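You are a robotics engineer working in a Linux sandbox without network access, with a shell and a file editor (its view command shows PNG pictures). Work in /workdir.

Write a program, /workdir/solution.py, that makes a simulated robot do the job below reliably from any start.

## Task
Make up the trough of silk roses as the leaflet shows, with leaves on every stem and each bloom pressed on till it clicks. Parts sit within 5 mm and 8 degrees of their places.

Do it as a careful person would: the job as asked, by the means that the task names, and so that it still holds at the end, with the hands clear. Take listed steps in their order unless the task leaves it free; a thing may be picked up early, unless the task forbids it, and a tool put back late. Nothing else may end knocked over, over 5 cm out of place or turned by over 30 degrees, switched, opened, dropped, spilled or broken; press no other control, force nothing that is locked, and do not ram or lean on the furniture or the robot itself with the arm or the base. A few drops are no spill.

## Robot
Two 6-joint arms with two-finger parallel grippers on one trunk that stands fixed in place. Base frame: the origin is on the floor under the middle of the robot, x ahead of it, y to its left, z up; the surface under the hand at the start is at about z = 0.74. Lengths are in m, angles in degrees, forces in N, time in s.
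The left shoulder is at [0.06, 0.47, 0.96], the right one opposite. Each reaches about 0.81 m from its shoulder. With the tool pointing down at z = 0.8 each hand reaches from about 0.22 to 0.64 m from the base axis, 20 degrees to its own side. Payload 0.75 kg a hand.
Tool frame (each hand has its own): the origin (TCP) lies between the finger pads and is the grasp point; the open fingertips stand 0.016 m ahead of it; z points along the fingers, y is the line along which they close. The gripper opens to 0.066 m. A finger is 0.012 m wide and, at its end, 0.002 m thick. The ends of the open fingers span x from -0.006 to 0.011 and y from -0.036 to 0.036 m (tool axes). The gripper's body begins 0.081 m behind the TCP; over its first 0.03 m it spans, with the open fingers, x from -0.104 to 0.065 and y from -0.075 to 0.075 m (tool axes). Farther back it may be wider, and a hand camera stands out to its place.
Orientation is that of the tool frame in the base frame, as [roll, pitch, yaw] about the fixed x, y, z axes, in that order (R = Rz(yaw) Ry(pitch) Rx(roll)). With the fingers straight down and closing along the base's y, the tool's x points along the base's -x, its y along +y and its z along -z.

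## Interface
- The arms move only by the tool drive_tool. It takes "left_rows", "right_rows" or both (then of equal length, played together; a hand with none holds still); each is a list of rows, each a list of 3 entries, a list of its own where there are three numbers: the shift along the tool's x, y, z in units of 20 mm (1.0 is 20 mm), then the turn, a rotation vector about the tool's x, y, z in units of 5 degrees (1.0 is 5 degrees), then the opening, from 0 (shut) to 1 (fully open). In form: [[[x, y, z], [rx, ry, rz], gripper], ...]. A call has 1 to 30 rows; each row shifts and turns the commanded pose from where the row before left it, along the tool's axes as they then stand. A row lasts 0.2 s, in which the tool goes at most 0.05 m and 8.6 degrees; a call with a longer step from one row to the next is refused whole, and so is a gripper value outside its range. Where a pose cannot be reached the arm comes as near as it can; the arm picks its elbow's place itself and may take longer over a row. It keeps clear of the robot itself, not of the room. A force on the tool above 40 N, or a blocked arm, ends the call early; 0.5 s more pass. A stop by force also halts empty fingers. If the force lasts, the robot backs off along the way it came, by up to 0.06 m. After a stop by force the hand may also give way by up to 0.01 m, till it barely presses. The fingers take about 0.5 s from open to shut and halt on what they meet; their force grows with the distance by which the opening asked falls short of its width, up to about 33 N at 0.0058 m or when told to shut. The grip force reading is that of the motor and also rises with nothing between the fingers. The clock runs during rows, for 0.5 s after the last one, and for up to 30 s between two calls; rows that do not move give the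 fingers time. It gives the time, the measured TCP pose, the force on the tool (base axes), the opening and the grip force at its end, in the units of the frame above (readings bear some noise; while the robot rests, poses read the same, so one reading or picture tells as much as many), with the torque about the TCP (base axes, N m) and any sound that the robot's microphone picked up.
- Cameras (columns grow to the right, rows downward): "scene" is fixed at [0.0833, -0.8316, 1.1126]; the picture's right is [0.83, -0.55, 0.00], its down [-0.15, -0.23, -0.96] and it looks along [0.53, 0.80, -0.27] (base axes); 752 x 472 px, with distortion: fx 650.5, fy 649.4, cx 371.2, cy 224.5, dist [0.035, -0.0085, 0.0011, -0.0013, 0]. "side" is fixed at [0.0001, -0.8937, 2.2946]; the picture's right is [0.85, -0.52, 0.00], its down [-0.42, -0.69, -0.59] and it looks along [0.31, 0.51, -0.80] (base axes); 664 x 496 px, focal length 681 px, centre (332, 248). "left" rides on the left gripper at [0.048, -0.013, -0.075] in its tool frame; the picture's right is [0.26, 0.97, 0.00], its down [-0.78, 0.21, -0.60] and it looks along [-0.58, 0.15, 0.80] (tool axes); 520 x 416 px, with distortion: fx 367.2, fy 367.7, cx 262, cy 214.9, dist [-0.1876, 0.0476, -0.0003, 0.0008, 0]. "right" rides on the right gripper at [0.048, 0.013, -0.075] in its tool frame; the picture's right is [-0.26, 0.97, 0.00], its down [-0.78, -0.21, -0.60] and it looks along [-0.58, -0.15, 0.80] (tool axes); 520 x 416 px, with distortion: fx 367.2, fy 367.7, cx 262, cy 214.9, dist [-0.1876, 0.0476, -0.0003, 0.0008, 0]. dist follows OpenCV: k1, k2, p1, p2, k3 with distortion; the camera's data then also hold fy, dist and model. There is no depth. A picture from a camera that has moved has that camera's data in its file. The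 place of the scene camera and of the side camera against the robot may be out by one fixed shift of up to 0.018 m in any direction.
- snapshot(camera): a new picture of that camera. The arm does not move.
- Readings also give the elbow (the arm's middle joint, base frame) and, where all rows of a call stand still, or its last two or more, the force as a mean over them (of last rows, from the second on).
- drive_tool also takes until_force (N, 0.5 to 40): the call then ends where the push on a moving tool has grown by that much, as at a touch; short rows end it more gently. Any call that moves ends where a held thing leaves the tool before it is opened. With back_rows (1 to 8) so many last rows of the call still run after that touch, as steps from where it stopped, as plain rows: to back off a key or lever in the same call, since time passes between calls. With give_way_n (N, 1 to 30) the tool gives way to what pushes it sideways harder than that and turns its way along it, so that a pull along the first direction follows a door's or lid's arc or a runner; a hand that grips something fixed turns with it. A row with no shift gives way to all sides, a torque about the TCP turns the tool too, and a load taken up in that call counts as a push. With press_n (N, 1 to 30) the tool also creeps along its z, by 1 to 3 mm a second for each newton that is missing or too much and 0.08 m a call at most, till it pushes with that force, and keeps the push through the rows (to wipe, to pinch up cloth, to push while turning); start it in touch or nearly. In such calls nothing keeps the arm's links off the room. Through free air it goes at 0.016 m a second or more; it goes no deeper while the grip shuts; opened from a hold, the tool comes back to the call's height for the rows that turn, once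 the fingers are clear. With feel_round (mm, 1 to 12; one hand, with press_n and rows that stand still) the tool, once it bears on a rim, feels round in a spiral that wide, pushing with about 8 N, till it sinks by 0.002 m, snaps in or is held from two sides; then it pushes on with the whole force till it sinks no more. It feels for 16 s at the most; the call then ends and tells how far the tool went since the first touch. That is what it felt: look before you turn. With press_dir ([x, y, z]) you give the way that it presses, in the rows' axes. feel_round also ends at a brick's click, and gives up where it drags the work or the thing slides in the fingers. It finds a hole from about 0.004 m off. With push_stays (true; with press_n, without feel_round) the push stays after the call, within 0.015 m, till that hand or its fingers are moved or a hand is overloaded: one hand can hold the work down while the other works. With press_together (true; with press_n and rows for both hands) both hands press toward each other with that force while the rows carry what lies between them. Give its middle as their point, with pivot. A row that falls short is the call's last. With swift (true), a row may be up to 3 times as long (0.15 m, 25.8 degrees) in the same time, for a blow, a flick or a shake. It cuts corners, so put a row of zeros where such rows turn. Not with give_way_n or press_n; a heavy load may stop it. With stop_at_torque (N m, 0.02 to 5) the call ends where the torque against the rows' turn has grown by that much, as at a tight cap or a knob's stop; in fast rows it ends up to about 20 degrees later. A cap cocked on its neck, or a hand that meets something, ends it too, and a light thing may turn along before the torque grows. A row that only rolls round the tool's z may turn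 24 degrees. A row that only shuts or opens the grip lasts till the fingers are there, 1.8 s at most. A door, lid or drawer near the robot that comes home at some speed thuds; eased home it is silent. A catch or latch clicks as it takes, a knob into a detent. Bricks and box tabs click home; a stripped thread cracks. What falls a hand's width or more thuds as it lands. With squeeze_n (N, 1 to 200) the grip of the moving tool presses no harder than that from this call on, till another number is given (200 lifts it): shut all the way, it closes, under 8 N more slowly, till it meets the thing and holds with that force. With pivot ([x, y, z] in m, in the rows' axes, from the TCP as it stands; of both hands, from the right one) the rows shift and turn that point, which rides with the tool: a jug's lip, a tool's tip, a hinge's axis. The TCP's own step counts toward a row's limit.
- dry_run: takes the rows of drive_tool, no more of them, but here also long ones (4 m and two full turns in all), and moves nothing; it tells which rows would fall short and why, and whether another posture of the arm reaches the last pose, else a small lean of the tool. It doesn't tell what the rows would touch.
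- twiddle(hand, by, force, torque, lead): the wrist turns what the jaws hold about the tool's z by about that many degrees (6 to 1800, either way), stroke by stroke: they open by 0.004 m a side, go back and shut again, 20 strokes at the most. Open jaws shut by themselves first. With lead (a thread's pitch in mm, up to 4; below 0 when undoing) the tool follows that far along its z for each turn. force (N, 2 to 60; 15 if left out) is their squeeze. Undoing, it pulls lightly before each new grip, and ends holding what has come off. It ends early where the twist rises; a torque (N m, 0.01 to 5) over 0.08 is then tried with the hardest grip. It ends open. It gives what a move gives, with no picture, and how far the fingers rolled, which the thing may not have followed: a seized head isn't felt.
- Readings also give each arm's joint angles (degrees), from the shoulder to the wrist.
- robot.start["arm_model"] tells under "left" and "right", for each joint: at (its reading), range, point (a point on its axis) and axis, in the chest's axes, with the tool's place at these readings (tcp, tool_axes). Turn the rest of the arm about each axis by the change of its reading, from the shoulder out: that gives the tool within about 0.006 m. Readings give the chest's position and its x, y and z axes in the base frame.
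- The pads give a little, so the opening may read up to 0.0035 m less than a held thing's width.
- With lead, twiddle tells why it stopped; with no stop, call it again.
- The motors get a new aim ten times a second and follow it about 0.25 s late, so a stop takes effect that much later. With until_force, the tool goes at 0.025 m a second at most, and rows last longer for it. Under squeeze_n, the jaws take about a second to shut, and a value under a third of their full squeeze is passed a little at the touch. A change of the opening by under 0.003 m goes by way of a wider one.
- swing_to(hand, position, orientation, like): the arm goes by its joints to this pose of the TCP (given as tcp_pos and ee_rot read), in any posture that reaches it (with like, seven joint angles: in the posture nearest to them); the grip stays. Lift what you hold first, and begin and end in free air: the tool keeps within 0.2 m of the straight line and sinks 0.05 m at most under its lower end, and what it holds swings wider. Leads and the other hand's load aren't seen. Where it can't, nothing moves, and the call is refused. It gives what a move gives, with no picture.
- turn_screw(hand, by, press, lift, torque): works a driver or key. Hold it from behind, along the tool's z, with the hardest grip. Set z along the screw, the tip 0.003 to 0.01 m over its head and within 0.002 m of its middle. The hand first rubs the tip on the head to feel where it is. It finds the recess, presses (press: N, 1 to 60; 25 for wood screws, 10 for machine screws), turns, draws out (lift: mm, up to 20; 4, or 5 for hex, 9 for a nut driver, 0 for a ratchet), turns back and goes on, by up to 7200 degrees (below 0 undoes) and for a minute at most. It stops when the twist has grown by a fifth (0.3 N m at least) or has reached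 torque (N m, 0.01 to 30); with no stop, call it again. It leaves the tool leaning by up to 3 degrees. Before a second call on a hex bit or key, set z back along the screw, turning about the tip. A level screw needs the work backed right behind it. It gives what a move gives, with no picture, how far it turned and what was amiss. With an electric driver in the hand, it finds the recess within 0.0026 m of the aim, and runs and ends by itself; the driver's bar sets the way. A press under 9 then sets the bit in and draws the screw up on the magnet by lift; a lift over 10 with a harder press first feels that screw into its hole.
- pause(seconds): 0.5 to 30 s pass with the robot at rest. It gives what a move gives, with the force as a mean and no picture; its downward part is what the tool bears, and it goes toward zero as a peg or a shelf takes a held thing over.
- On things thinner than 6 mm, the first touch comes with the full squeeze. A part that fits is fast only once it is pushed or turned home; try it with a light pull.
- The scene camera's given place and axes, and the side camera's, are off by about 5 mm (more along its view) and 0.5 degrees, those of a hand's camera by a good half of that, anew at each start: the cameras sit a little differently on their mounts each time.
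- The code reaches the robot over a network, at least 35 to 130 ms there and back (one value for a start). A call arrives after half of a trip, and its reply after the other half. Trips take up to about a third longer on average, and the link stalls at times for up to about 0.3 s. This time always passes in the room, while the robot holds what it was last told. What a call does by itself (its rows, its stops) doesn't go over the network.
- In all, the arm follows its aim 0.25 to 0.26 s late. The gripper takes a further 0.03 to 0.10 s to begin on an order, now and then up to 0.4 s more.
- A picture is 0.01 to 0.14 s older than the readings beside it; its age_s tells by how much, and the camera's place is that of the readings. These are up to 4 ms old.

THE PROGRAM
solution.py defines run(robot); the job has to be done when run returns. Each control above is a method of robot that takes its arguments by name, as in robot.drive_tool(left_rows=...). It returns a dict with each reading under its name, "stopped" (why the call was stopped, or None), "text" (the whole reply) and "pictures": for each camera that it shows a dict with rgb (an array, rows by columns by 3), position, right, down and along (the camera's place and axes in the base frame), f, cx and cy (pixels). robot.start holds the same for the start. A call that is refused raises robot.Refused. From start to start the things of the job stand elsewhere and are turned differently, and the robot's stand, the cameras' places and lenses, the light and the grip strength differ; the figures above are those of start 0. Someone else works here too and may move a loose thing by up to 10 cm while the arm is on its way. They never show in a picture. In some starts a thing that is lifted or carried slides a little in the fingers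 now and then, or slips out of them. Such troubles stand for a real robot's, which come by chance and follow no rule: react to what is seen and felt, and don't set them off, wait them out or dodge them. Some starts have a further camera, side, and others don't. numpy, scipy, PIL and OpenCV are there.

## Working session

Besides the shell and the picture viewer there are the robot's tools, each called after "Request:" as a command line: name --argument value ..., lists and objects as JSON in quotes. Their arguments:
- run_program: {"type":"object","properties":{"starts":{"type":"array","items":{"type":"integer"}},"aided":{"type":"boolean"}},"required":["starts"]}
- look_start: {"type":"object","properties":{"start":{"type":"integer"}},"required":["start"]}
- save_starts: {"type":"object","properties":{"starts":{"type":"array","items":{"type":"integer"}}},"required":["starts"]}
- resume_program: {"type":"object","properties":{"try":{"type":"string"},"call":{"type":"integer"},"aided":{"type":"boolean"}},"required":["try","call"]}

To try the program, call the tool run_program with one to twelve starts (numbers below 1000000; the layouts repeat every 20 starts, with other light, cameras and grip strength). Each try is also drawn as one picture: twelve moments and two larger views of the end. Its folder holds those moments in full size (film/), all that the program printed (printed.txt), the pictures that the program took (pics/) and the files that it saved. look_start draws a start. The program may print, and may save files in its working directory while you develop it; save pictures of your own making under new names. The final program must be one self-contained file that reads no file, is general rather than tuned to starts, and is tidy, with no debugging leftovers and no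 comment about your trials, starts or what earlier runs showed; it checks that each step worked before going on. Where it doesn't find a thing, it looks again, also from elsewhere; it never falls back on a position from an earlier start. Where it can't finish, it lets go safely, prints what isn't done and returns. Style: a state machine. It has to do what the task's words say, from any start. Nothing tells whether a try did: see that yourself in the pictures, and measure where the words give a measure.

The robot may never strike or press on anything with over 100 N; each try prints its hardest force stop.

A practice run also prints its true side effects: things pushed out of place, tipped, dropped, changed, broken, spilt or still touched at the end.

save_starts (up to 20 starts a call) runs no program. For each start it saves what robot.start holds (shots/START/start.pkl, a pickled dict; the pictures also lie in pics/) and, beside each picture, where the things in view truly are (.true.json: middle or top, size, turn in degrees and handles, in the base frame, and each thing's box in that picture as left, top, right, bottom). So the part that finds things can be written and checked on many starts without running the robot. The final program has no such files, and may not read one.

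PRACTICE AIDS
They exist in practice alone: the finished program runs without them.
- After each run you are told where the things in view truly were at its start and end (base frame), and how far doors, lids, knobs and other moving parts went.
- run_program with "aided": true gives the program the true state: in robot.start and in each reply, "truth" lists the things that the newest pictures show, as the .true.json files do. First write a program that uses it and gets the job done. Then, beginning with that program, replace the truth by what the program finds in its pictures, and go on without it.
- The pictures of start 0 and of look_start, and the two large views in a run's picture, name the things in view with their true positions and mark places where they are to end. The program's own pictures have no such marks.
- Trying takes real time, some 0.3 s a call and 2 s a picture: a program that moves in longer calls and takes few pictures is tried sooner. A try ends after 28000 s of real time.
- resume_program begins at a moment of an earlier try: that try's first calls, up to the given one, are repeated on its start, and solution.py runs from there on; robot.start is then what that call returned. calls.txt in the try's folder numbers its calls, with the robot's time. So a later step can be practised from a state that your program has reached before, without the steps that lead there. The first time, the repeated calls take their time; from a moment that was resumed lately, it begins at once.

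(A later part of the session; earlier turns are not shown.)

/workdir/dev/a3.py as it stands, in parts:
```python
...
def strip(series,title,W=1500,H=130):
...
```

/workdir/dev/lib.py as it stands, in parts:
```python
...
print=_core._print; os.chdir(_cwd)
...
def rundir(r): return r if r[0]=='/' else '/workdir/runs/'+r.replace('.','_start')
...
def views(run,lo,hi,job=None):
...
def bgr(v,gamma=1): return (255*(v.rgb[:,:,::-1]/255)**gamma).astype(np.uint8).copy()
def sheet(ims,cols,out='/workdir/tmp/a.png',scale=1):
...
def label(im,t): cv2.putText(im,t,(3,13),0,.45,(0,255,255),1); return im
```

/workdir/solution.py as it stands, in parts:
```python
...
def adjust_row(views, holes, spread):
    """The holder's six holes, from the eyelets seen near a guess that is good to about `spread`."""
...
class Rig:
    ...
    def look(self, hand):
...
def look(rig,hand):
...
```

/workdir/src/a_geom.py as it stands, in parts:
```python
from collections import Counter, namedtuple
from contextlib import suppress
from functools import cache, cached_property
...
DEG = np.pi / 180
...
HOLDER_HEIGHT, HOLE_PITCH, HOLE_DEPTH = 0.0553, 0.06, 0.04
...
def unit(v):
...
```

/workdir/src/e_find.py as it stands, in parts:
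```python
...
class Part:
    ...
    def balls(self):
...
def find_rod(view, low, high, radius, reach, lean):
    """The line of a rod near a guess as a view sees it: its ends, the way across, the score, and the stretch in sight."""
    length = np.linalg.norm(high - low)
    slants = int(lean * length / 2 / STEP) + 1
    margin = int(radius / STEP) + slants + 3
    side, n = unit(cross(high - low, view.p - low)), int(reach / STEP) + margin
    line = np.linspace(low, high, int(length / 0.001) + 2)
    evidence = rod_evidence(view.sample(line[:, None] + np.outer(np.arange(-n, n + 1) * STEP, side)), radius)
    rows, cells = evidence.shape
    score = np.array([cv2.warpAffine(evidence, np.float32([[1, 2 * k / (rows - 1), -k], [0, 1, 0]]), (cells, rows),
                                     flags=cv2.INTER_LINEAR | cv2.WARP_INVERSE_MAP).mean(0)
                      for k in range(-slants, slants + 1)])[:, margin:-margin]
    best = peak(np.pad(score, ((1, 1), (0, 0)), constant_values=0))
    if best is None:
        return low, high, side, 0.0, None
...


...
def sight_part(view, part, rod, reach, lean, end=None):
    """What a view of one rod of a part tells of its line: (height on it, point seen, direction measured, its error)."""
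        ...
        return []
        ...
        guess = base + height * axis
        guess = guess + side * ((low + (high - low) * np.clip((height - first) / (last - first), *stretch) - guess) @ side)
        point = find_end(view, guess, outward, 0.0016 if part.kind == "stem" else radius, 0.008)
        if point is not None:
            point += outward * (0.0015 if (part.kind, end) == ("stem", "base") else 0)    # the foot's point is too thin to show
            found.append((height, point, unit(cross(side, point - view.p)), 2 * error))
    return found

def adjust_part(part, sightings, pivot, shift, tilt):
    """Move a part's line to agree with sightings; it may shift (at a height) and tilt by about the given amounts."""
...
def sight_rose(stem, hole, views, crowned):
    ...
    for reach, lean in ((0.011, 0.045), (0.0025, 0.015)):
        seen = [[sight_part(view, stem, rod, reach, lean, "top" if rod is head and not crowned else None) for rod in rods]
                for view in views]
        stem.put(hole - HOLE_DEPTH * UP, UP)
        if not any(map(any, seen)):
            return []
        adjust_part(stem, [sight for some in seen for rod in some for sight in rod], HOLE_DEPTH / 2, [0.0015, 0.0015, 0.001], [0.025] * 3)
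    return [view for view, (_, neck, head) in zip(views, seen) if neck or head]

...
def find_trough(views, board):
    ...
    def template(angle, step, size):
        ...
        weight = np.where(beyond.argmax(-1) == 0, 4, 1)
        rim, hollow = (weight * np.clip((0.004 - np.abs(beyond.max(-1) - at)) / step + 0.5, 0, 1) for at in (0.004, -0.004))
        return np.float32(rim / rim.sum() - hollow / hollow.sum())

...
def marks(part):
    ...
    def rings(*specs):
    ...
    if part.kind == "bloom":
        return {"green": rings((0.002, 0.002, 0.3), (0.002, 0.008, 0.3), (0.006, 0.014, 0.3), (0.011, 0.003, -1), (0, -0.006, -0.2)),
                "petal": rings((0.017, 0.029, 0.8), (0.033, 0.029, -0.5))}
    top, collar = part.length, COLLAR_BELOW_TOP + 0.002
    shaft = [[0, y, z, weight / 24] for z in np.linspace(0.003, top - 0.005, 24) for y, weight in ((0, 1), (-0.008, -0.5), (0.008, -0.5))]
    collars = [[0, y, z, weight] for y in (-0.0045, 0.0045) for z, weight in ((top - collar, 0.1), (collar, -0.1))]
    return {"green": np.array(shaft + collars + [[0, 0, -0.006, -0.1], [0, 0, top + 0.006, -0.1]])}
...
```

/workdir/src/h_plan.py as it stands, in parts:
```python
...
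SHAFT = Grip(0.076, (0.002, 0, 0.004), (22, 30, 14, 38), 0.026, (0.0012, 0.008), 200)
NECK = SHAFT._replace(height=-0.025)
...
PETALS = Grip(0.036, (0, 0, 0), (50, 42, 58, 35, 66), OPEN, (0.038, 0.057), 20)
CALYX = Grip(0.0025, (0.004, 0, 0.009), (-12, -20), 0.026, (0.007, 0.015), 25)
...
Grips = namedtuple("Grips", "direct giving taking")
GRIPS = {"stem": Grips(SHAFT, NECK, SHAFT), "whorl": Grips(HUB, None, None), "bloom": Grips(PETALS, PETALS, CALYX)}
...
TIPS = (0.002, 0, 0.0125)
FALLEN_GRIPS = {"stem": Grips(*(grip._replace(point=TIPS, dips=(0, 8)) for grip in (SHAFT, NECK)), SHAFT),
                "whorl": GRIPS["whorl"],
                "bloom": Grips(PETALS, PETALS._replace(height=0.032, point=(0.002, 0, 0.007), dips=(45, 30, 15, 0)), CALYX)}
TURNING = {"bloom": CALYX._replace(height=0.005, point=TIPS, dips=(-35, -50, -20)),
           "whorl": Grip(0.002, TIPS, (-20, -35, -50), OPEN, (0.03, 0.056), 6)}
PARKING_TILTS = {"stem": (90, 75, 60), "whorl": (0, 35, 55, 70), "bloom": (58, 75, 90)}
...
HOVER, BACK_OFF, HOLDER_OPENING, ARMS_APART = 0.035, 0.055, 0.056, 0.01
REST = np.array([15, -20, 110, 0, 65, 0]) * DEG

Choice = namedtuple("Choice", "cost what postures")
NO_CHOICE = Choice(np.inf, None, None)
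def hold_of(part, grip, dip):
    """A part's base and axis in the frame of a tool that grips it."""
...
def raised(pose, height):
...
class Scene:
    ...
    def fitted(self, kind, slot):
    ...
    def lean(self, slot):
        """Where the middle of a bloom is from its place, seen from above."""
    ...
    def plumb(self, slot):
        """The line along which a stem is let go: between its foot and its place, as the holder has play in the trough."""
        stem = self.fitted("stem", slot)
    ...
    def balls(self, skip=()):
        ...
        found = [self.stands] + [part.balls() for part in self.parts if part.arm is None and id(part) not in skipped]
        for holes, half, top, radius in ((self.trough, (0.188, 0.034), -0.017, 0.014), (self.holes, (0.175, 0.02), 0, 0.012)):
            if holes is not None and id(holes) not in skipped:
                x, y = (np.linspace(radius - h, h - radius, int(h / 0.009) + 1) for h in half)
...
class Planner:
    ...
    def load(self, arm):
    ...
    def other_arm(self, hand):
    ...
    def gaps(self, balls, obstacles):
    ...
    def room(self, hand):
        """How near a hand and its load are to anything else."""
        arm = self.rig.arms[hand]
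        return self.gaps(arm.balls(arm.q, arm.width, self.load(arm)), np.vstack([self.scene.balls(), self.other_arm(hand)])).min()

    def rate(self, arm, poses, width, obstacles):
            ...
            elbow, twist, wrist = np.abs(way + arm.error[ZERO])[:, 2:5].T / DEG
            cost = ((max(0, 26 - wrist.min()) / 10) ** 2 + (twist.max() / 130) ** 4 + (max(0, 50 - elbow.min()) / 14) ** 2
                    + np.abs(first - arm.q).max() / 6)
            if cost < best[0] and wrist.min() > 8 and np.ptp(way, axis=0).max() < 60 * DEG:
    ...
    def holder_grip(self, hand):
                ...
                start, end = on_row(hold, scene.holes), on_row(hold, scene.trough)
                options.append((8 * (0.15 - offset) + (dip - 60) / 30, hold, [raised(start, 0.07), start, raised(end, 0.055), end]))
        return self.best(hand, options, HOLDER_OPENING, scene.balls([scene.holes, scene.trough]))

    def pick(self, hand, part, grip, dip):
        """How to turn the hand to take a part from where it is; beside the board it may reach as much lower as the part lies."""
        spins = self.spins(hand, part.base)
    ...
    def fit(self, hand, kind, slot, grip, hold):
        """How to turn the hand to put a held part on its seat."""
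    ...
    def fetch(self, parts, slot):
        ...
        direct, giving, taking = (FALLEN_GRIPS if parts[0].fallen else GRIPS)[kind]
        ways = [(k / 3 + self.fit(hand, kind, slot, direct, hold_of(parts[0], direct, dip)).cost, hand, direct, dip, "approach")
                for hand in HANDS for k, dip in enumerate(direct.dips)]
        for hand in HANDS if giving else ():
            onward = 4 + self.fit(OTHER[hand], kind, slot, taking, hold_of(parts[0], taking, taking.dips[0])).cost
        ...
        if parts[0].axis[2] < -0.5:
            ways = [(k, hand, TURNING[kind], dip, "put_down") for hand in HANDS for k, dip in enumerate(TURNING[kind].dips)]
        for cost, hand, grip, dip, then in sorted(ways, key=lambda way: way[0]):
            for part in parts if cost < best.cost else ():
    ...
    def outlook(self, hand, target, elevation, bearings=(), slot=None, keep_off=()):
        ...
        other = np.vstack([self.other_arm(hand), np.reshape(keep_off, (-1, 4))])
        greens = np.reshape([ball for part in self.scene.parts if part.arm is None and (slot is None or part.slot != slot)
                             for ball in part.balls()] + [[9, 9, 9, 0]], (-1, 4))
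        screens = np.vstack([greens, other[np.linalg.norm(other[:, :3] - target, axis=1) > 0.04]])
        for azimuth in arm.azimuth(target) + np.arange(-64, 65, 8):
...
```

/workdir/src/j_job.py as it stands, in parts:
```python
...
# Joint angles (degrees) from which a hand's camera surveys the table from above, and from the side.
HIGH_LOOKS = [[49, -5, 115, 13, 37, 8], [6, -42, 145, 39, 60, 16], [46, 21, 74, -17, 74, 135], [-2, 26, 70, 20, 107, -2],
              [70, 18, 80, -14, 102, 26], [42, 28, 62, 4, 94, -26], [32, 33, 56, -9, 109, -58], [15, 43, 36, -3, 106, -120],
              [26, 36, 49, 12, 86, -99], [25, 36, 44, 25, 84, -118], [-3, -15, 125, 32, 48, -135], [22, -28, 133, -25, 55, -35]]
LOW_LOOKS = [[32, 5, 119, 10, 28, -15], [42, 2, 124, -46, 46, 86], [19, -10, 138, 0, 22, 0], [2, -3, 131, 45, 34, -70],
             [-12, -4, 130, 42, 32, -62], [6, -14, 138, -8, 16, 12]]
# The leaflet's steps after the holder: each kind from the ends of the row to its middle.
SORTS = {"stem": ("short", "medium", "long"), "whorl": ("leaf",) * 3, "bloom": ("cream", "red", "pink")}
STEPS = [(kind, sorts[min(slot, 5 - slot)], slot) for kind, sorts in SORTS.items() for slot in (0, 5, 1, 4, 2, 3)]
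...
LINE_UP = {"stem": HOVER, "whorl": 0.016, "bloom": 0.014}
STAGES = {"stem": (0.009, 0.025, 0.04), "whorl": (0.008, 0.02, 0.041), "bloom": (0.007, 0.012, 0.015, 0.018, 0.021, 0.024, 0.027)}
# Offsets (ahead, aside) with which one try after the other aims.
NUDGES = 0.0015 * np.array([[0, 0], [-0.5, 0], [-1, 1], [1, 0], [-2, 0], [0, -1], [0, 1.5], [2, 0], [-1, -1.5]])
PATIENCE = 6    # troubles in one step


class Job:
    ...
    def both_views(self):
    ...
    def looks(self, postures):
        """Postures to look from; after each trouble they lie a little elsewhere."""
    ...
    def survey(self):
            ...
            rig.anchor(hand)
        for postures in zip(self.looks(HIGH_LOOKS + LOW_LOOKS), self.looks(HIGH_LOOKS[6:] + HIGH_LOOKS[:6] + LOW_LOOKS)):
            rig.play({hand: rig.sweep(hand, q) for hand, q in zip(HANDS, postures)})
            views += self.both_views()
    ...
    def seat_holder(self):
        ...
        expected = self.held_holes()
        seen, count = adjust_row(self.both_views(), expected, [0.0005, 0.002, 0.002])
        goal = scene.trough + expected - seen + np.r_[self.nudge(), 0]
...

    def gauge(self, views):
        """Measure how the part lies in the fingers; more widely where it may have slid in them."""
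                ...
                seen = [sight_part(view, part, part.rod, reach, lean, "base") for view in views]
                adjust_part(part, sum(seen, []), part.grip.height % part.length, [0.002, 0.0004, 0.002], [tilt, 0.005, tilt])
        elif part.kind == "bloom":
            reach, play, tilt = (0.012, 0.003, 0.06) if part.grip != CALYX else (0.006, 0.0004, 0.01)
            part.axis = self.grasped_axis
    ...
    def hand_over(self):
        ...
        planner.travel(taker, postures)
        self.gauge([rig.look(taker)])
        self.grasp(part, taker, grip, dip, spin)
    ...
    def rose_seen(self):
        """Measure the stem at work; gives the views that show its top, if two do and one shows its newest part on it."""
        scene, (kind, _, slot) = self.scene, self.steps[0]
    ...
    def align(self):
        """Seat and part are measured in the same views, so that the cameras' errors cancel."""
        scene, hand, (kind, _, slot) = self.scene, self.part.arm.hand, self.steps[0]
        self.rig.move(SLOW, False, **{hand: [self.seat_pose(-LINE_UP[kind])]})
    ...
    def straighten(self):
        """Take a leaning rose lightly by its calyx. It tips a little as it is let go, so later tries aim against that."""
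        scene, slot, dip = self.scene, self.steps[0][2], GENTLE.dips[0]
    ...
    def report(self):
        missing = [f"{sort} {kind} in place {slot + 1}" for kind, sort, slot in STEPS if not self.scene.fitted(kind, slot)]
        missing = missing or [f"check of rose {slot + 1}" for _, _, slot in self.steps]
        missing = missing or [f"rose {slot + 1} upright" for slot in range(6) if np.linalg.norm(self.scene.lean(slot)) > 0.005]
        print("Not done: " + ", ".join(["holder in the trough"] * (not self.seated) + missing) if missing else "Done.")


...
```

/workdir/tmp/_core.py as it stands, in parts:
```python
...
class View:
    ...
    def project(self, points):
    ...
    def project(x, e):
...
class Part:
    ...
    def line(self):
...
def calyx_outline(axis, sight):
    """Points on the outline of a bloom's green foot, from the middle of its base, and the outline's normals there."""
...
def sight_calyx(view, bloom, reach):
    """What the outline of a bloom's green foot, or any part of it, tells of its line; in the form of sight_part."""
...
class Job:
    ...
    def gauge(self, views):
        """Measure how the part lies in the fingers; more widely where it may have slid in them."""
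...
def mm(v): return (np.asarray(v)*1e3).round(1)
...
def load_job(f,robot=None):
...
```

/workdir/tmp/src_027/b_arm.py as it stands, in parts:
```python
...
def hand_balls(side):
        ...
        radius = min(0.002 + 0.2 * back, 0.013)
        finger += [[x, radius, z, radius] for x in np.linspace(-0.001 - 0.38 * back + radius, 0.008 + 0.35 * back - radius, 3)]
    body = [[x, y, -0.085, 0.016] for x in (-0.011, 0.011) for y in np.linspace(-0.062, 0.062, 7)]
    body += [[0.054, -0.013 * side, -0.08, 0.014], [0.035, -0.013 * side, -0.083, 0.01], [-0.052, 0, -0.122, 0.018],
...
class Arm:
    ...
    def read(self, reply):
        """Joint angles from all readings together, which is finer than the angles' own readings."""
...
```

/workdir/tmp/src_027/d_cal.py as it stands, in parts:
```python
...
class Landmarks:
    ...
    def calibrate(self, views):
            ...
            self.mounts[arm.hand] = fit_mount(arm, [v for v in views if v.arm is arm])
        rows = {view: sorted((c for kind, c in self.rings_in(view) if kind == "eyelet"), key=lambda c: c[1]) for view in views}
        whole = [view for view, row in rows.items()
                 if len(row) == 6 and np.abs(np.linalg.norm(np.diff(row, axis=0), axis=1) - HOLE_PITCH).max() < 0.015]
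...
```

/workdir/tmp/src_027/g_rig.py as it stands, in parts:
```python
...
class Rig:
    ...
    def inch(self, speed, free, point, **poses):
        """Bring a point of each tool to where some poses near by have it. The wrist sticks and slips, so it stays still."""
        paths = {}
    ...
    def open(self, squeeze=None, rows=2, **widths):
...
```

```bash
cd /workdir; python - <<'E'
def sub(p,*pairs):
    s=open('src/'+p).read()
    for a,b in pairs:
        assert s.count(a)==1,(p,a,s.count(a))
        s=s.replace(a,b)
    open('src/'+p,'w').write(s)
sub('a_geom.py',("from collections import Counter, namedtuple\n",'''"""Make up the trough of silk roses.

Job is the state machine:

    survey -> grip_holder -> seat_holder -> choose
    choose -> pick [-> hand_over] -> approach -> align -> press -> release -> let_go -> verify -> choose
    verify -> straighten -> let_go          where a finished rose leans
    choose -> finish -> report              when all is in place, or a step keeps failing

A state that fails leads to recover, which takes the step up again: from what the hands still hold, after
put_back or put_down, or after a new search of the table. All places come from the pictures of the two hand
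cameras, which the survey calibrates together with the arms.
"""
from collections import Counter, namedtuple
'''))
sub('b_arm.py',("""        finger += [[x, radius, z, radius] for x in np.linspace(-0.001 - 0.38 * back + radius, 0.008 + 0.35 * back - radius, 3)]
""","""        across = np.linspace(-0.001 - 0.38 * back + radius, 0.008 + 0.35 * back - radius, 3)
        finger += [[x, radius, z, radius] for x in across]
"""))
sub('d_cal.py',("""key=lambda c: c[1]) for view in views}""","""key=lambda c: c[1])
                for view in views}"""))
sub('e_find.py',
("The line of a rod near a guess as a view sees it: its ends, the way across, the score, and the stretch in sight.","The line of a rod near a guess as a view sees it: its ends, the way across, a score, the stretch in sight."),
("""        guess = guess + side * ((low + (high - low) * np.clip((height - first) / (last - first), *stretch) - guess) @ side)
""","""        nearest = low + (high - low) * np.clip((height - first) / (last - first), *stretch)
        guess = guess + side * ((nearest - guess) @ side)
"""),
("""            point += outward * (0.0015 if (part.kind, end) == ("stem", "base") else 0)    # the foot's point is too thin to show
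""","""            if (part.kind, end) == ("stem", "base"):
                point += 0.0015 * outward    # the foot's point is too thin to show
"""),
("""        seen = [[sight_part(view, stem, rod, reach, lean, "top" if rod is head and not crowned else None) for rod in rods]
                for view in views]
""","""        seen = [[sight_part(view, stem, rod, reach, lean, "top" if rod is head and not crowned else None)
                 for rod in rods] for view in views]
"""),
("""        adjust_part(stem, [sight for some in seen for rod in some for sight in rod], HOLE_DEPTH / 2, [0.0015, 0.0015, 0.001], [0.025] * 3)
""","""        sightings = [sight for some in seen for rod in some for sight in rod]
        adjust_part(stem, sightings, HOLE_DEPTH / 2, [0.0015, 0.0015, 0.001], [0.025] * 3)
"""),
("0, 1) for at in (0.004, -0.004))","0, 1)\n                       for at in (0.004, -0.004))"),
("""        return {"green": rings((0.002, 0.002, 0.3), (0.002, 0.008, 0.3), (0.006, 0.014, 0.3), (0.011, 0.003, -1), (0, -0.006, -0.2)),
""","""        return {"green": rings((0.002, 0.002, 0.3), (0.002, 0.008, 0.3), (0.006, 0.014, 0.3),
                               (0.011, 0.003, -1), (0, -0.006, -0.2)),
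"""),
("top - 0.005, 24) for y, weight in","top - 0.005, 24)\n             for y, weight in"))
sub('g_rig.py',("Bring a point of each tool to where some poses near by have it. The wrist sticks and slips, so it stays still.","Bring a point of each tool to where some poses near by have it; the wrist, which sticks, stays still."))
sub('h_plan.py',
('''FALLEN_GRIPS = {"stem": Grips(*(grip._replace(point=TIPS, dips=(0, 8)) for grip in (SHAFT, NECK)), SHAFT),
                "whorl": GRIPS["whorl"],
                "bloom": Grips(PETALS, PETALS._replace(height=0.032, point=(0.002, 0, 0.007), dips=(45, 30, 15, 0)), CALYX)}
''','''FALLEN_GRIPS = {
    "stem": Grips(*(grip._replace(point=TIPS, dips=(0, 8)) for grip in (SHAFT, NECK)), SHAFT),
    "whorl": GRIPS["whorl"],
    "bloom": Grips(PETALS, PETALS._replace(height=0.032, point=(0.002, 0, 0.007), dips=(45, 30, 15, 0)), CALYX)}
'''),
("The line along which a stem is let go: between its foot and its place, as the holder has play in the trough.","Where a stem is let go: between its foot and its place, as the holder has play in the trough."),
("""        for holes, half, top, radius in ((self.trough, (0.188, 0.034), -0.017, 0.014), (self.holes, (0.175, 0.02), 0, 0.012)):
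""","""        boxes = (self.trough, (0.188, 0.034), -0.017, 0.014), (self.holes, (0.175, 0.02), 0, 0.012)
        for holes, half, top, radius in boxes:
"""),
("""        arm = self.rig.arms[hand]
        return self.gaps(arm.balls(arm.q, arm.width, self.load(arm)), np.vstack([self.scene.balls(), self.other_arm(hand)])).min()
""","""        arm, obstacles = self.rig.arms[hand], np.vstack([self.scene.balls(), self.other_arm(hand)])
        return self.gaps(arm.balls(arm.q, arm.width, self.load(arm)), obstacles).min()
"""),
("""(twist.max() / 130) ** 4 + (max(0, 50 - elbow.min()) / 14) ** 2
                    + np.abs""","""(twist.max() / 130) ** 4
                    + (max(0, 50 - elbow.min()) / 14) ** 2 + np.abs"""),
("""                options.append((8 * (0.15 - offset) + (dip - 60) / 30, hold, [raised(start, 0.07), start, raised(end, 0.055), end]))
""","""                poses = [raised(start, 0.07), start, raised(end, 0.055), end]
                options.append((8 * (0.15 - offset) + (dip - 60) / 30, hold, poses))
"""),
("How to turn the hand to take a part from where it is; beside the board it may reach as much lower as the part lies.","How to turn the hand to take a part; beside the board it may reach as much lower as the part lies."),
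("""        ways = [(k / 3 + self.fit(hand, kind, slot, direct, hold_of(parts[0], direct, dip)).cost, hand, direct, dip, "approach")
                for hand in HANDS for k, dip in enumerate(direct.dips)]
""","""        ways = [(k / 3 + self.fit(hand, kind, slot, direct, hold_of(parts[0], direct, dip)).cost,
                 hand, direct, dip, "approach") for hand in HANDS for k, dip in enumerate(direct.dips)]
"""),
("""            ways = [(k, hand, TURNING[kind], dip, "put_down") for hand in HANDS for k, dip in enumerate(TURNING[kind].dips)]
""","""            turning = TURNING[kind]
            ways = [(k, hand, turning, dip, "put_down") for hand in HANDS for k, dip in enumerate(turning.dips)]
"""),
("""        greens = np.reshape([ball for part in self.scene.parts if part.arm is None and (slot is None or part.slot != slot)
                             for ball in part.balls()] + [[9, 9, 9, 0]], (-1, 4))
""","""        others = [part for part in self.scene.parts if part.arm is None and (slot is None or part.slot != slot)]
        greens = np.vstack([FAR_AWAY, *(part.balls() for part in others)])
"""),
("REST = np.array([15, -20, 110, 0, 65, 0]) * DEG\n","REST = np.array([15, -20, 110, 0, 65, 0]) * DEG\nFAR_AWAY = np.array([9.0, 9.0, 9.0, 0.0])\n"))
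s=open('src/j_job.py').read()
old=s[s.index("HIGH_LOOKS = "):s.index("# The leaflet's steps")]
sub('j_job.py',(old,'''HIGH_LOOKS = [[49, -5, 115, 13, 37, 8], [6, -42, 145, 39, 60, 16], [46, 21, 74, -17, 74, 135],
              [-2, 26, 70, 20, 107, -2], [70, 18, 80, -14, 102, 26], [42, 28, 62, 4, 94, -26],
              [32, 33, 56, -9, 109, -58], [15, 43, 36, -3, 106, -120], [26, 36, 49, 12, 86, -99],
              [25, 36, 44, 25, 84, -118], [-3, -15, 125, 32, 48, -135], [22, -28, 133, -25, 55, -35]]
LOW_LOOKS = [[32, 5, 119, 10, 28, -15], [42, 2, 124, -46, 46, 86], [19, -10, 138, 0, 22, 0],
             [2, -3, 131, 45, 34, -70], [-12, -4, 130, 42, 32, -62], [6, -14, 138, -8, 16, 12]]
'''),
('''0.041), "bloom": (0.007''','''0.041),
          "bloom": (0.007'''),
("""        for postures in zip(self.looks(HIGH_LOOKS + LOW_LOOKS), self.looks(HIGH_LOOKS[6:] + HIGH_LOOKS[:6] + LOW_LOOKS)):
""","""        staggered = HIGH_LOOKS[6:] + HIGH_LOOKS[:6]
        for postures in zip(self.looks(HIGH_LOOKS + LOW_LOOKS), self.looks(staggered + LOW_LOOKS)):
"""),
("""                adjust_part(part, sum(seen, []), part.grip.height % part.length, [0.002, 0.0004, 0.002], [tilt, 0.005, tilt])
""","""                pivot = part.grip.height % part.length
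                adjust_part(part, sum(seen, []), pivot, [0.002, 0.0004, 0.002], [tilt, 0.005, tilt])
"""),
("Measure the stem at work; gives the views that show its top, if two do and one shows its newest part on it.","Measure the stem at work; gives the views that show its top, if two do and one shows its newest part."),
("Take a leaning rose lightly by its calyx. It tips a little as it is let go, so later tries aim against that.","Take a leaning rose lightly by its calyx. It tips a little when let go, so a repeat aims against that."),
('''        missing = [f"{sort} {kind} in place {slot + 1}" for kind, sort, slot in STEPS if not self.scene.fitted(kind, slot)]
        missing = missing or [f"check of rose {slot + 1}" for _, _, slot in self.steps]
        missing = missing or [f"rose {slot + 1} upright" for slot in range(6) if np.linalg.norm(self.scene.lean(slot)) > 0.005]
        print("Not done: " + ", ".join(["holder in the trough"] * (not self.seated) + missing) if missing else "Done.")
''','''        scene, missing = self.scene, [] if self.seated else ["holder in the trough"]
        missing += [f"{sort} {kind} in place {slot + 1}" for kind, sort, slot in STEPS if not scene.fitted(kind, slot)]
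        if not missing:
            missing += [f"check of rose {slot + 1}" for _, _, slot in self.steps]
            missing += [f"rose {slot + 1} upright" for slot in range(6) if np.linalg.norm(scene.lean(slot)) > TOLERANCE]
        print("Not done: " + ", ".join(missing) if missing else "Done.")
'''),
("PATIENCE = 6    # troubles in one step\n","PATIENCE = 6    # troubles in one step\nTOLERANCE = 0.005\n"),
("with which one try after the other aims.","with which one attempt after the other aims."))
E
cat > dev/final.sh <<'E'
#!/bin/bash
cd /workdir; python - <<'P'
import glob,ast,re
s="\n\n\n".join(open(f).read().strip("\n") for f in sorted(glob.glob('src/[a-y]_*.py')))+"\n"
T=ast.parse(s); open('solution.py','w').write(s)
print(len(s.split("\n")),"lines; long:",[i+1 for i,l in enumerate(s.split("\n")) if len(l)>120])
names=[n.name for n in ast.walk(T) if isinstance(n,(ast.FunctionDef,ast.ClassDef))]+[t.id for n in T.body if isinstance(n,ast.Assign) for x in n.targets for t in ast.walk(x) if isinstance(t,ast.Name)]+[a.name for n in T.body if isinstance(n,(ast.Import,ast.ImportFrom)) for a in n.names]
print("used once:",[n for n in names if len(re.findall(r"\b"+n+r"\b",s))<2])
import builtins,symtable
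def walk(t):
    yield t
    for c in t.get_children(): yield from walk(c)
top=symtable.symtable(s,'s','exec'); G={x.get_name() for x in top.get_symbols() if x.is_assigned() or x.is_imported() or x.is_namespace()}|set(dir(builtins))
print("undefined:",{x.get_name() for t in walk(top) for x in t.get_symbols() if x.is_global() and x.get_name() not in G})
print("unused locals:",[(t.get_name(),x.get_name()) for t in walk(top) if t.get_type()=='function' or str(t.get_type()).endswith('FUNCTION') for x in t.get_symbols() if x.is_local() and not x.is_referenced() and x.get_name() not in('_','self') and not any(x.get_name() in c.get_identifiers() for c in list(walk(t))[1:])])
P
E
chmod +x dev/final.sh; dev/final.sh; cd dev; python g2.py | head -3; cat > g4.py <<'E'
from lib import *
ims=[]
for run in('032.12','032.8'):
    V=[v for v in views(run,600,680) if 'hand_over' in v.name][-3:]
    for v in V: ims.append(label(bgr(v,.8),run+' '+v.name))
sheet(ims,3,scale=.9)
E
python g4.py
```

```text
2075 lines; long: []
used once: ['run', '__str__', 'numpy']
undefined: set()
unused locals: [('genexpr', '.0'), ('genexpr', '.0'), ('pairs', 'shift'), ('genexpr', '.0'), ('genexpr', '.0'), ('genexpr', '.0'), ('ring_of_balls', 'radius'), ('ring_of_balls', 'z'), ('ring_of_balls', 'size'), ('genexpr', '.0'), ('find_rod', 'cells'), ('genexpr', '.0'), ('genexpr', '.0'), ('sight_rose', 'rods'), ('sight_rose', 'reach'), ('sight_rose', 'lean'), ('sight_rose', 'view'), ('genexpr', '.0'), ('genexpr', '.0'), ('clusters', 'radius'), ('find_trough', 'template'), ('find_trough', 'plain'), ('genexpr', '.0'), ('genexpr', '.0'), ('find_holder', 'z'), ('find_whorls', 'board'), ('stand_up', 'rod'), ('find_stems', 'length'), ('genexpr', '.0'), ('marks', 'collar'), ('trace_fallen', 'reach'), ('genexpr', '.0'),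 ('find_dropped', 'match'), ('genexpr', '.0'), ('corners', 'middle'), ('genexpr', '.0'), ('sweep', 'goal'), ('genexpr', '.0'), ('send', 'k'), ('genexpr', '.0'), ('home_in', 'now'), ('open', 'rows'), ('genexpr', '.0'), ('genexpr', '.0'), ('renew', 'in_doubt'), ('genexpr', '.0'), ('genexpr', '.0'), ('genexpr', '.0'), ('balls', 'top'), ('balls', 'x'), ('balls', 'y'), ('genexpr', '.0'), ('load', 'arm'), ('rate', 'width'), ('rate', 'obstacles'), ('spins', 'ahead'), ('pick', 'dip'), ('pick', 'base'), ('fetch', 'direct'), ('fetch', 'onward'), ('fetch', 'turning'), ('meeting', 'slot'), ('outlook', 'slot'), ('genexpr', '.0'), ('genexpr', '.0'), ('genexpr', '.0'), ('genexpr', '.0'), ('genexpr', '.0'), ('genexpr', '.0'), ('genexpr', '.0'), ('genexpr', '.0'), ('genexpr', '.0'), ('holder_poses', 'holes'), ('holder_poses', 'height'), ('genexpr', '.0'), ('seat_holder', 'count'), ('gauge', 'lean'), ('gauge', 'span'), ('watch', 'bearings'), ('watch', 'target'), ('watch', 'elevation'), ('watch', 'room'), ('genexpr', '.0'), ('measure_rose', 'hole'), ('align', 'slot'), ('report', 'scene')]
031.8 _0657_choose.pkl cream bloom [448.8 -27.5 753.8] 58 4 cost 7.1 ('right', 0.032, 15, 0, 'hand_over') [ 51.  57.  52. -15.  60.  52.] 0s
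    meeting 3.1 (-12, np.int64(-85))
031.9 _0745_choose.pkl cream bloom [ 634.2 -206.5  788.3] 154 -56 cost 1.9 ('right', 0.005, -35, 30, 'put_down') [15. 59. 51. 35. 59. 80.] 0sTraceback (most recent call last):
  File "/workdir/dev/g2.py", line 8, in <module>
    print(run,f[0][-16:],p,mm(p.base),round(angle_between(p.axis,UP)),round(bearing(p.axis)),'cost',round(c.cost,1),c.what and (c.what[1],c.what[2].height,*c.what[3:]),c.postures is not None and (c.postures[2]/DEG).round(),f'{time.time()-t0:.0f}s',flush=True)
    ~~~~~^^^^^^^^^^^^^^^^^^^^^^^^^^^^^^^^^^^^^^^^^^^^^^^^^^^^^^^^^^^^^^^^^^^^^^^^^^^^^^^^^^^^^^^^^^^^^^^^^^^^^^^^^^^^^^^^^^^^^^^^^^^^^^^^^^^^^^^^^^^^^^^^^^^^^^^^^^^^^^^^^^^^^^^^^^^^^^^^^^^^^^^^^^^^^^^^^^^^^^^^^^^^^^^^^^^^^^^^^^^^^^^^^^^^^^^^^^^^^^^^^^^^^^^^^^
BrokenPipeError: [Errno 32] Broken pipe
Exception ignored on flushing sys.stdout:
BrokenPipeError: [Errno 32] Broken pipe
```

View /workdir/tmp/a.png

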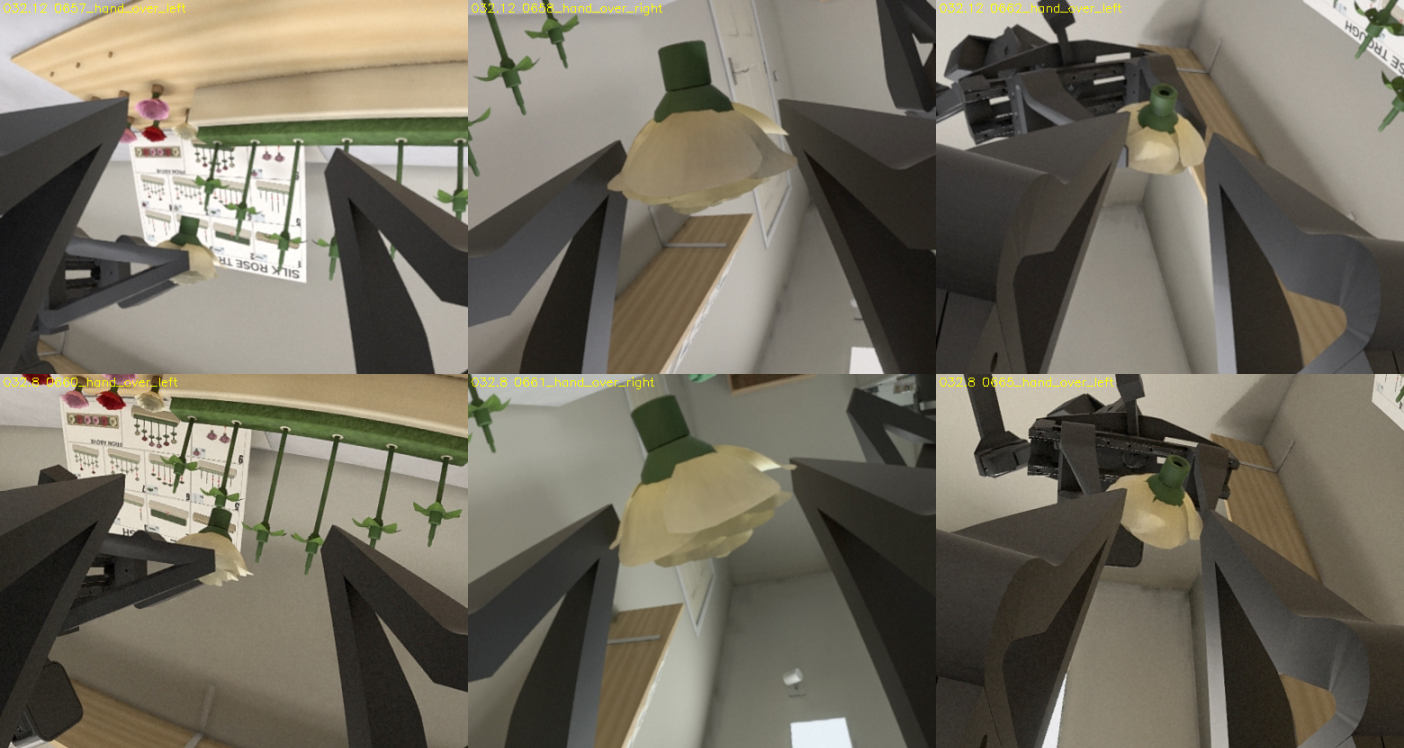

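```bash
cd /workdir/dev; cat > g5.py <<'E'
from lib import *
def gauge2(part,views,tilt,spans,play):
    for span in spans:
        seen=[sight_calyx(v,part,span) for v in views]; adjust_part(part,sum(seen,[]),0.005,[play]*3,[tilt]*3)
    return [len(s) for s in seen]
ims=[]
for run in('032.12','032.8'):
    n=[int(os.path.basename(f)[2:6]) for f in sorted(glob.glob(rundir(run)+'/s_*_hand_over.pkl')) if 600<int(os.path.basename(f)[2:6])<680][0]
    for mode in(0,1):
        job=load_job(rundir(run)+f'/s_{n:04d}_hand_over.pkl'); V=[v for v in views(run,n,680,job) if 'hand_over' in v.name][:3]; p=job.part
        for grp in(V[:2],V[2:]):
            for h in HANDS: job.rig.arms[h].q=grp[-1].d['qs'][h]
            if mode==0: job.gauge(grp)
            else: print(gauge2(p,grp,.25,(.016,.006,.004),.006))
            print(run,mode,mm(p.base+p.grip.height*p.axis-p.grip.point),p.axis)
        b,a=p.line()
        for v in V:
            im=bgr(v,.8); pts,_=calyx_outline(a,unit(b-v.p)); u=v.project(b+pts); c=v.project(b+.01*a).astype(int)
            for x in u: cv2.circle(im,tuple(x.round().astype(int)),1,(0,0,255),-1)
            im=cv2.copyMakeBorder(im,80,80,80,80,0); ims.append(im[c[1]:c[1]+160,c[0]:c[0]+160])
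sheet(ims,6,scale=1.4)
E
python g5.py
```

```text
032.12 0 [-2.9  0.2 -4.3] [-0.9568 -0.0813 -0.2792]
032.12 0 [-9.6  2.3 -0. ] [-0.9685 -0.0112 -0.2488]
[3, 3]
032.12 1 [-2.9  0.2 -4.3] [-0.9567 -0.0823 -0.2792]
[3]
032.12 1 [-10.2   1.6  -1.2] [-0.9557 -0.0415 -0.2913]
032.8 0 [-1.1 -0.6 -3.1] [-0.9564  0.1321 -0.2606]
032.8 0 [-9.4 -4.6 -0.4] [-0.9684 -0.0189 -0.2488]
[3, 3]
032.8 1 [-1.1 -0.7 -3.2] [-0.9565  0.1295 -0.2613]
[3]
032.8 1 [-10.1  -4.2   1.9] [-0.9845 -0.0063 -0.1752]
```

View /workdir/tmp/a.png

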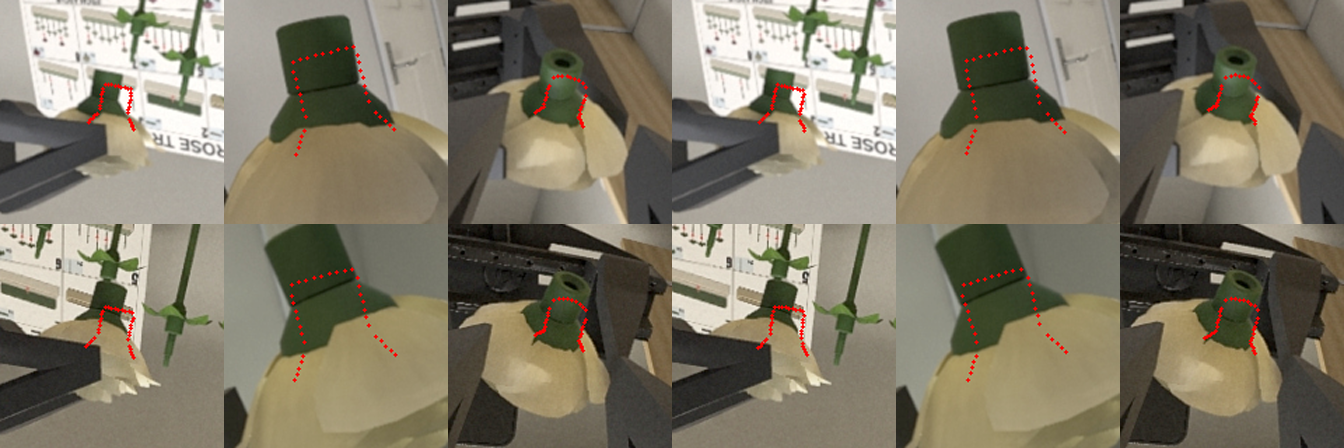

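```bash
cd /workdir/dev; cat > g6.py <<'E'
from lib import *
import copy
for d in sorted(glob.glob('/workdir/runs/02[57]_start*'))+['/workdir/runs/032_start12','/workdir/runs/032_start8']:
    out=[]
    for f in sorted(glob.glob(d+'/s_*_hand_over.pkl')):
        n=int(os.path.basename(f)[2:6]); job=load_job(f); p=job.part
        if p.kind!='bloom': continue
        V=[v for v in views(d,n,n+22,job) if 'hand_over' in v.name][:3]
        if len(V)<3: continue
        if not hasattr(job,'grasped_axis'): job.grasped_axis=p.axis
        def at(v):
            for h in HANDS: job.rig.arms[h].q=v.d['qs'][h]
        at(V[1]); b0=p.base.copy(); job.gauge(V[:2]); b1,a1=p.base.copy(),p.axis.copy(); at(V[2]); job.gauge(V[2:]); b2=p.base.copy()
        p.base,p.axis=b1.copy(),a1.copy(); s=sight_calyx(V[2],p,.003); adjust_part(p,s,.005,[.002]*3,[.01]*3)
        out.append('%.1f|%.1f|%.1f|%.1f%s'%(*[1e3*np.linalg.norm(x) for x in(b1-b0,b2-b1,p.base-b1,p.base-b2)],'' if s else '!'))
    print(d[-12:],*out,flush=True)
E
python g6.py
```

```text
025_start119
027_start140 1.1|1.0|1.1|0.1 0.8|1.2|1.0|0.2 0.7|1.3|1.2|0.0
027_start141 2.2|3.0|3.0|0.2 2.5|2.8|2.8|0.3 3.0|4.7|3.7|1.3
027_start142 2.3|1.6|1.7|0.1 2.6|1.7|1.5|0.2 4.5|2.6|2.6|0.0
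027_start143 1.0|1.2|1.0|0.2 0.9|1.5|0.9|0.5 1.6|1.5|1.3|0.2
027_start144 0.8|1.2|1.4|0.3 1.0|1.0|1.1|0.1 1.1|1.2|0.9|0.4
027_start145 2.0|1.1|1.0|0.2 2.1|1.4|0.9|0.5 2.9|1.7|1.3|0.5
027_start146 1.7|0.6|0.6|0.0 2.1|0.7|0.7|0.1 3.9|0.3|0.5|0.2
027_start147 1.9|1.9|1.8|0.2 3.4|2.4|2.3|0.3 3.4|2.9|3.0|0.2
027_start148 1.8|1.3|1.2|0.3 1.8|0.8|1.1|0.4 0.9|1.3|1.3|0.1
027_start149 1.5|1.4|1.4|0.4 1.6|1.4|1.2|0.2 3.0|1.6|1.5|0.1
027_start150 1.9|0.8|0.5|0.3 1.1|0.8|0.6|0.2 2.9|0.3|0.3|0.2
027_start151 1.4|2.3|2.4|0.2 0.7|2.7|3.1|0.3 3.0|3.4|3.4|0.2
/032_start12 4.7|7.2|0.7|7.9
s/032_start8 5.5|8.3|2.7|8.2
```

```bash
cd /workdir/dev; sed -i 's/sight_calyx(V\[2\],p,.003); adjust_part(p,s,.005,\[.002\]\*3,\[.01\]\*3)/sight_calyx(V[2],p,.005); adjust_part(p,s,.005,[.003]*3,[.01]*3)/' g6.py; python g6.py
```

```text
025_start119
027_start140 1.1|1.0|1.1|0.1 0.8|1.2|1.0|0.1 0.7|1.3|1.3|0.0
027_start141 2.2|3.0|3.1|0.1 2.5|2.8|2.8|0.3 3.0|4.7|4.9|0.2
027_start142 2.3|1.6|1.8|0.2 2.6|1.7|1.5|0.2 4.5|2.6|2.6|0.0
027_start143 1.0|1.2|1.2|0.0 0.9|1.5|1.0|0.5 1.6|1.5|1.4|0.2
027_start144 0.8|1.2|1.4|0.3 1.0|1.0|1.2|0.1 1.1|1.2|0.9|0.3
027_start145 2.0|1.1|1.2|0.1 2.1|1.4|0.9|0.4 2.9|1.7|1.4|0.4
027_start146 1.7|0.6|0.6|0.1 2.1|0.7|0.7|0.1 3.9|0.3|0.5|0.2
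027_start147 1.9|1.9|1.8|0.2 3.4|2.4|2.3|0.2 3.4|2.9|3.0|0.2
027_start148 1.8|1.3|1.2|0.2 1.8|0.8|1.1|0.3 0.9|1.3|1.3|0.1
027_start149 1.5|1.4|1.4|0.3 1.6|1.4|1.2|0.2 3.0|1.6|1.6|0.0
027_start150 1.9|0.8|0.6|0.2 1.1|0.8|0.6|0.2 2.9|0.3|0.3|0.2
027_start151 1.4|2.3|2.4|0.2 0.7|2.7|3.1|0.4 3.0|3.4|3.5|0.2
/032_start12 4.7|7.2|0.8|8.0
s/032_start8 5.5|8.3|3.0|7.8
```

```bash
cd /workdir; python - <<'E'
def sub(p,*pairs):
    s=open('src/'+p).read()
    for a,b in pairs:
        assert s.count(a)==1,(p,a,s.count(a))
        s=s.replace(a,b)
    open('src/'+p,'w').write(s)
sub('j_job.py',("def gauge(self, views):","def gauge(self, views, refine=False):"),
('''        elif part.kind == "bloom":
            reach, play''','''        elif part.kind == "bloom" and refine:
            seen = [sight_calyx(view, part, 0.005) for view in views]
            adjust_part(part, sum(seen, []), 0.005, [0.003] * 3, [0.01] * 3)
        elif part.kind == "bloom":
            reach, play'''),
("self.gauge([rig.look(taker)])","self.gauge([rig.look(taker)], refine=True)"),
("seen, count = adjust_row(self.both_views(), expected","seen, _ = adjust_row(self.both_views(), expected"),
("scene, hand, (kind, _, slot) = self.scene, self.part.arm.hand, self.steps[0]","scene, hand, kind = self.scene, self.part.arm.hand, self.part.kind"))
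E
dev/final.sh | head -3; cp -r src tmp/src_033; cp solution.py tmp/solution_033.py; python -c "import solution; print(solution.STEPS[:2])"; grep -n -i -E "trial|start [0-9]|debug|earlier|open\(.*\.(pkl|json|png)|pickle" solution.py
```

```text
2078 lines; long: []
used once: ['run', '__str__', 'numpy']
undefined: set()
[('stem', 'short', 0), ('stem', 'short', 5)]
```

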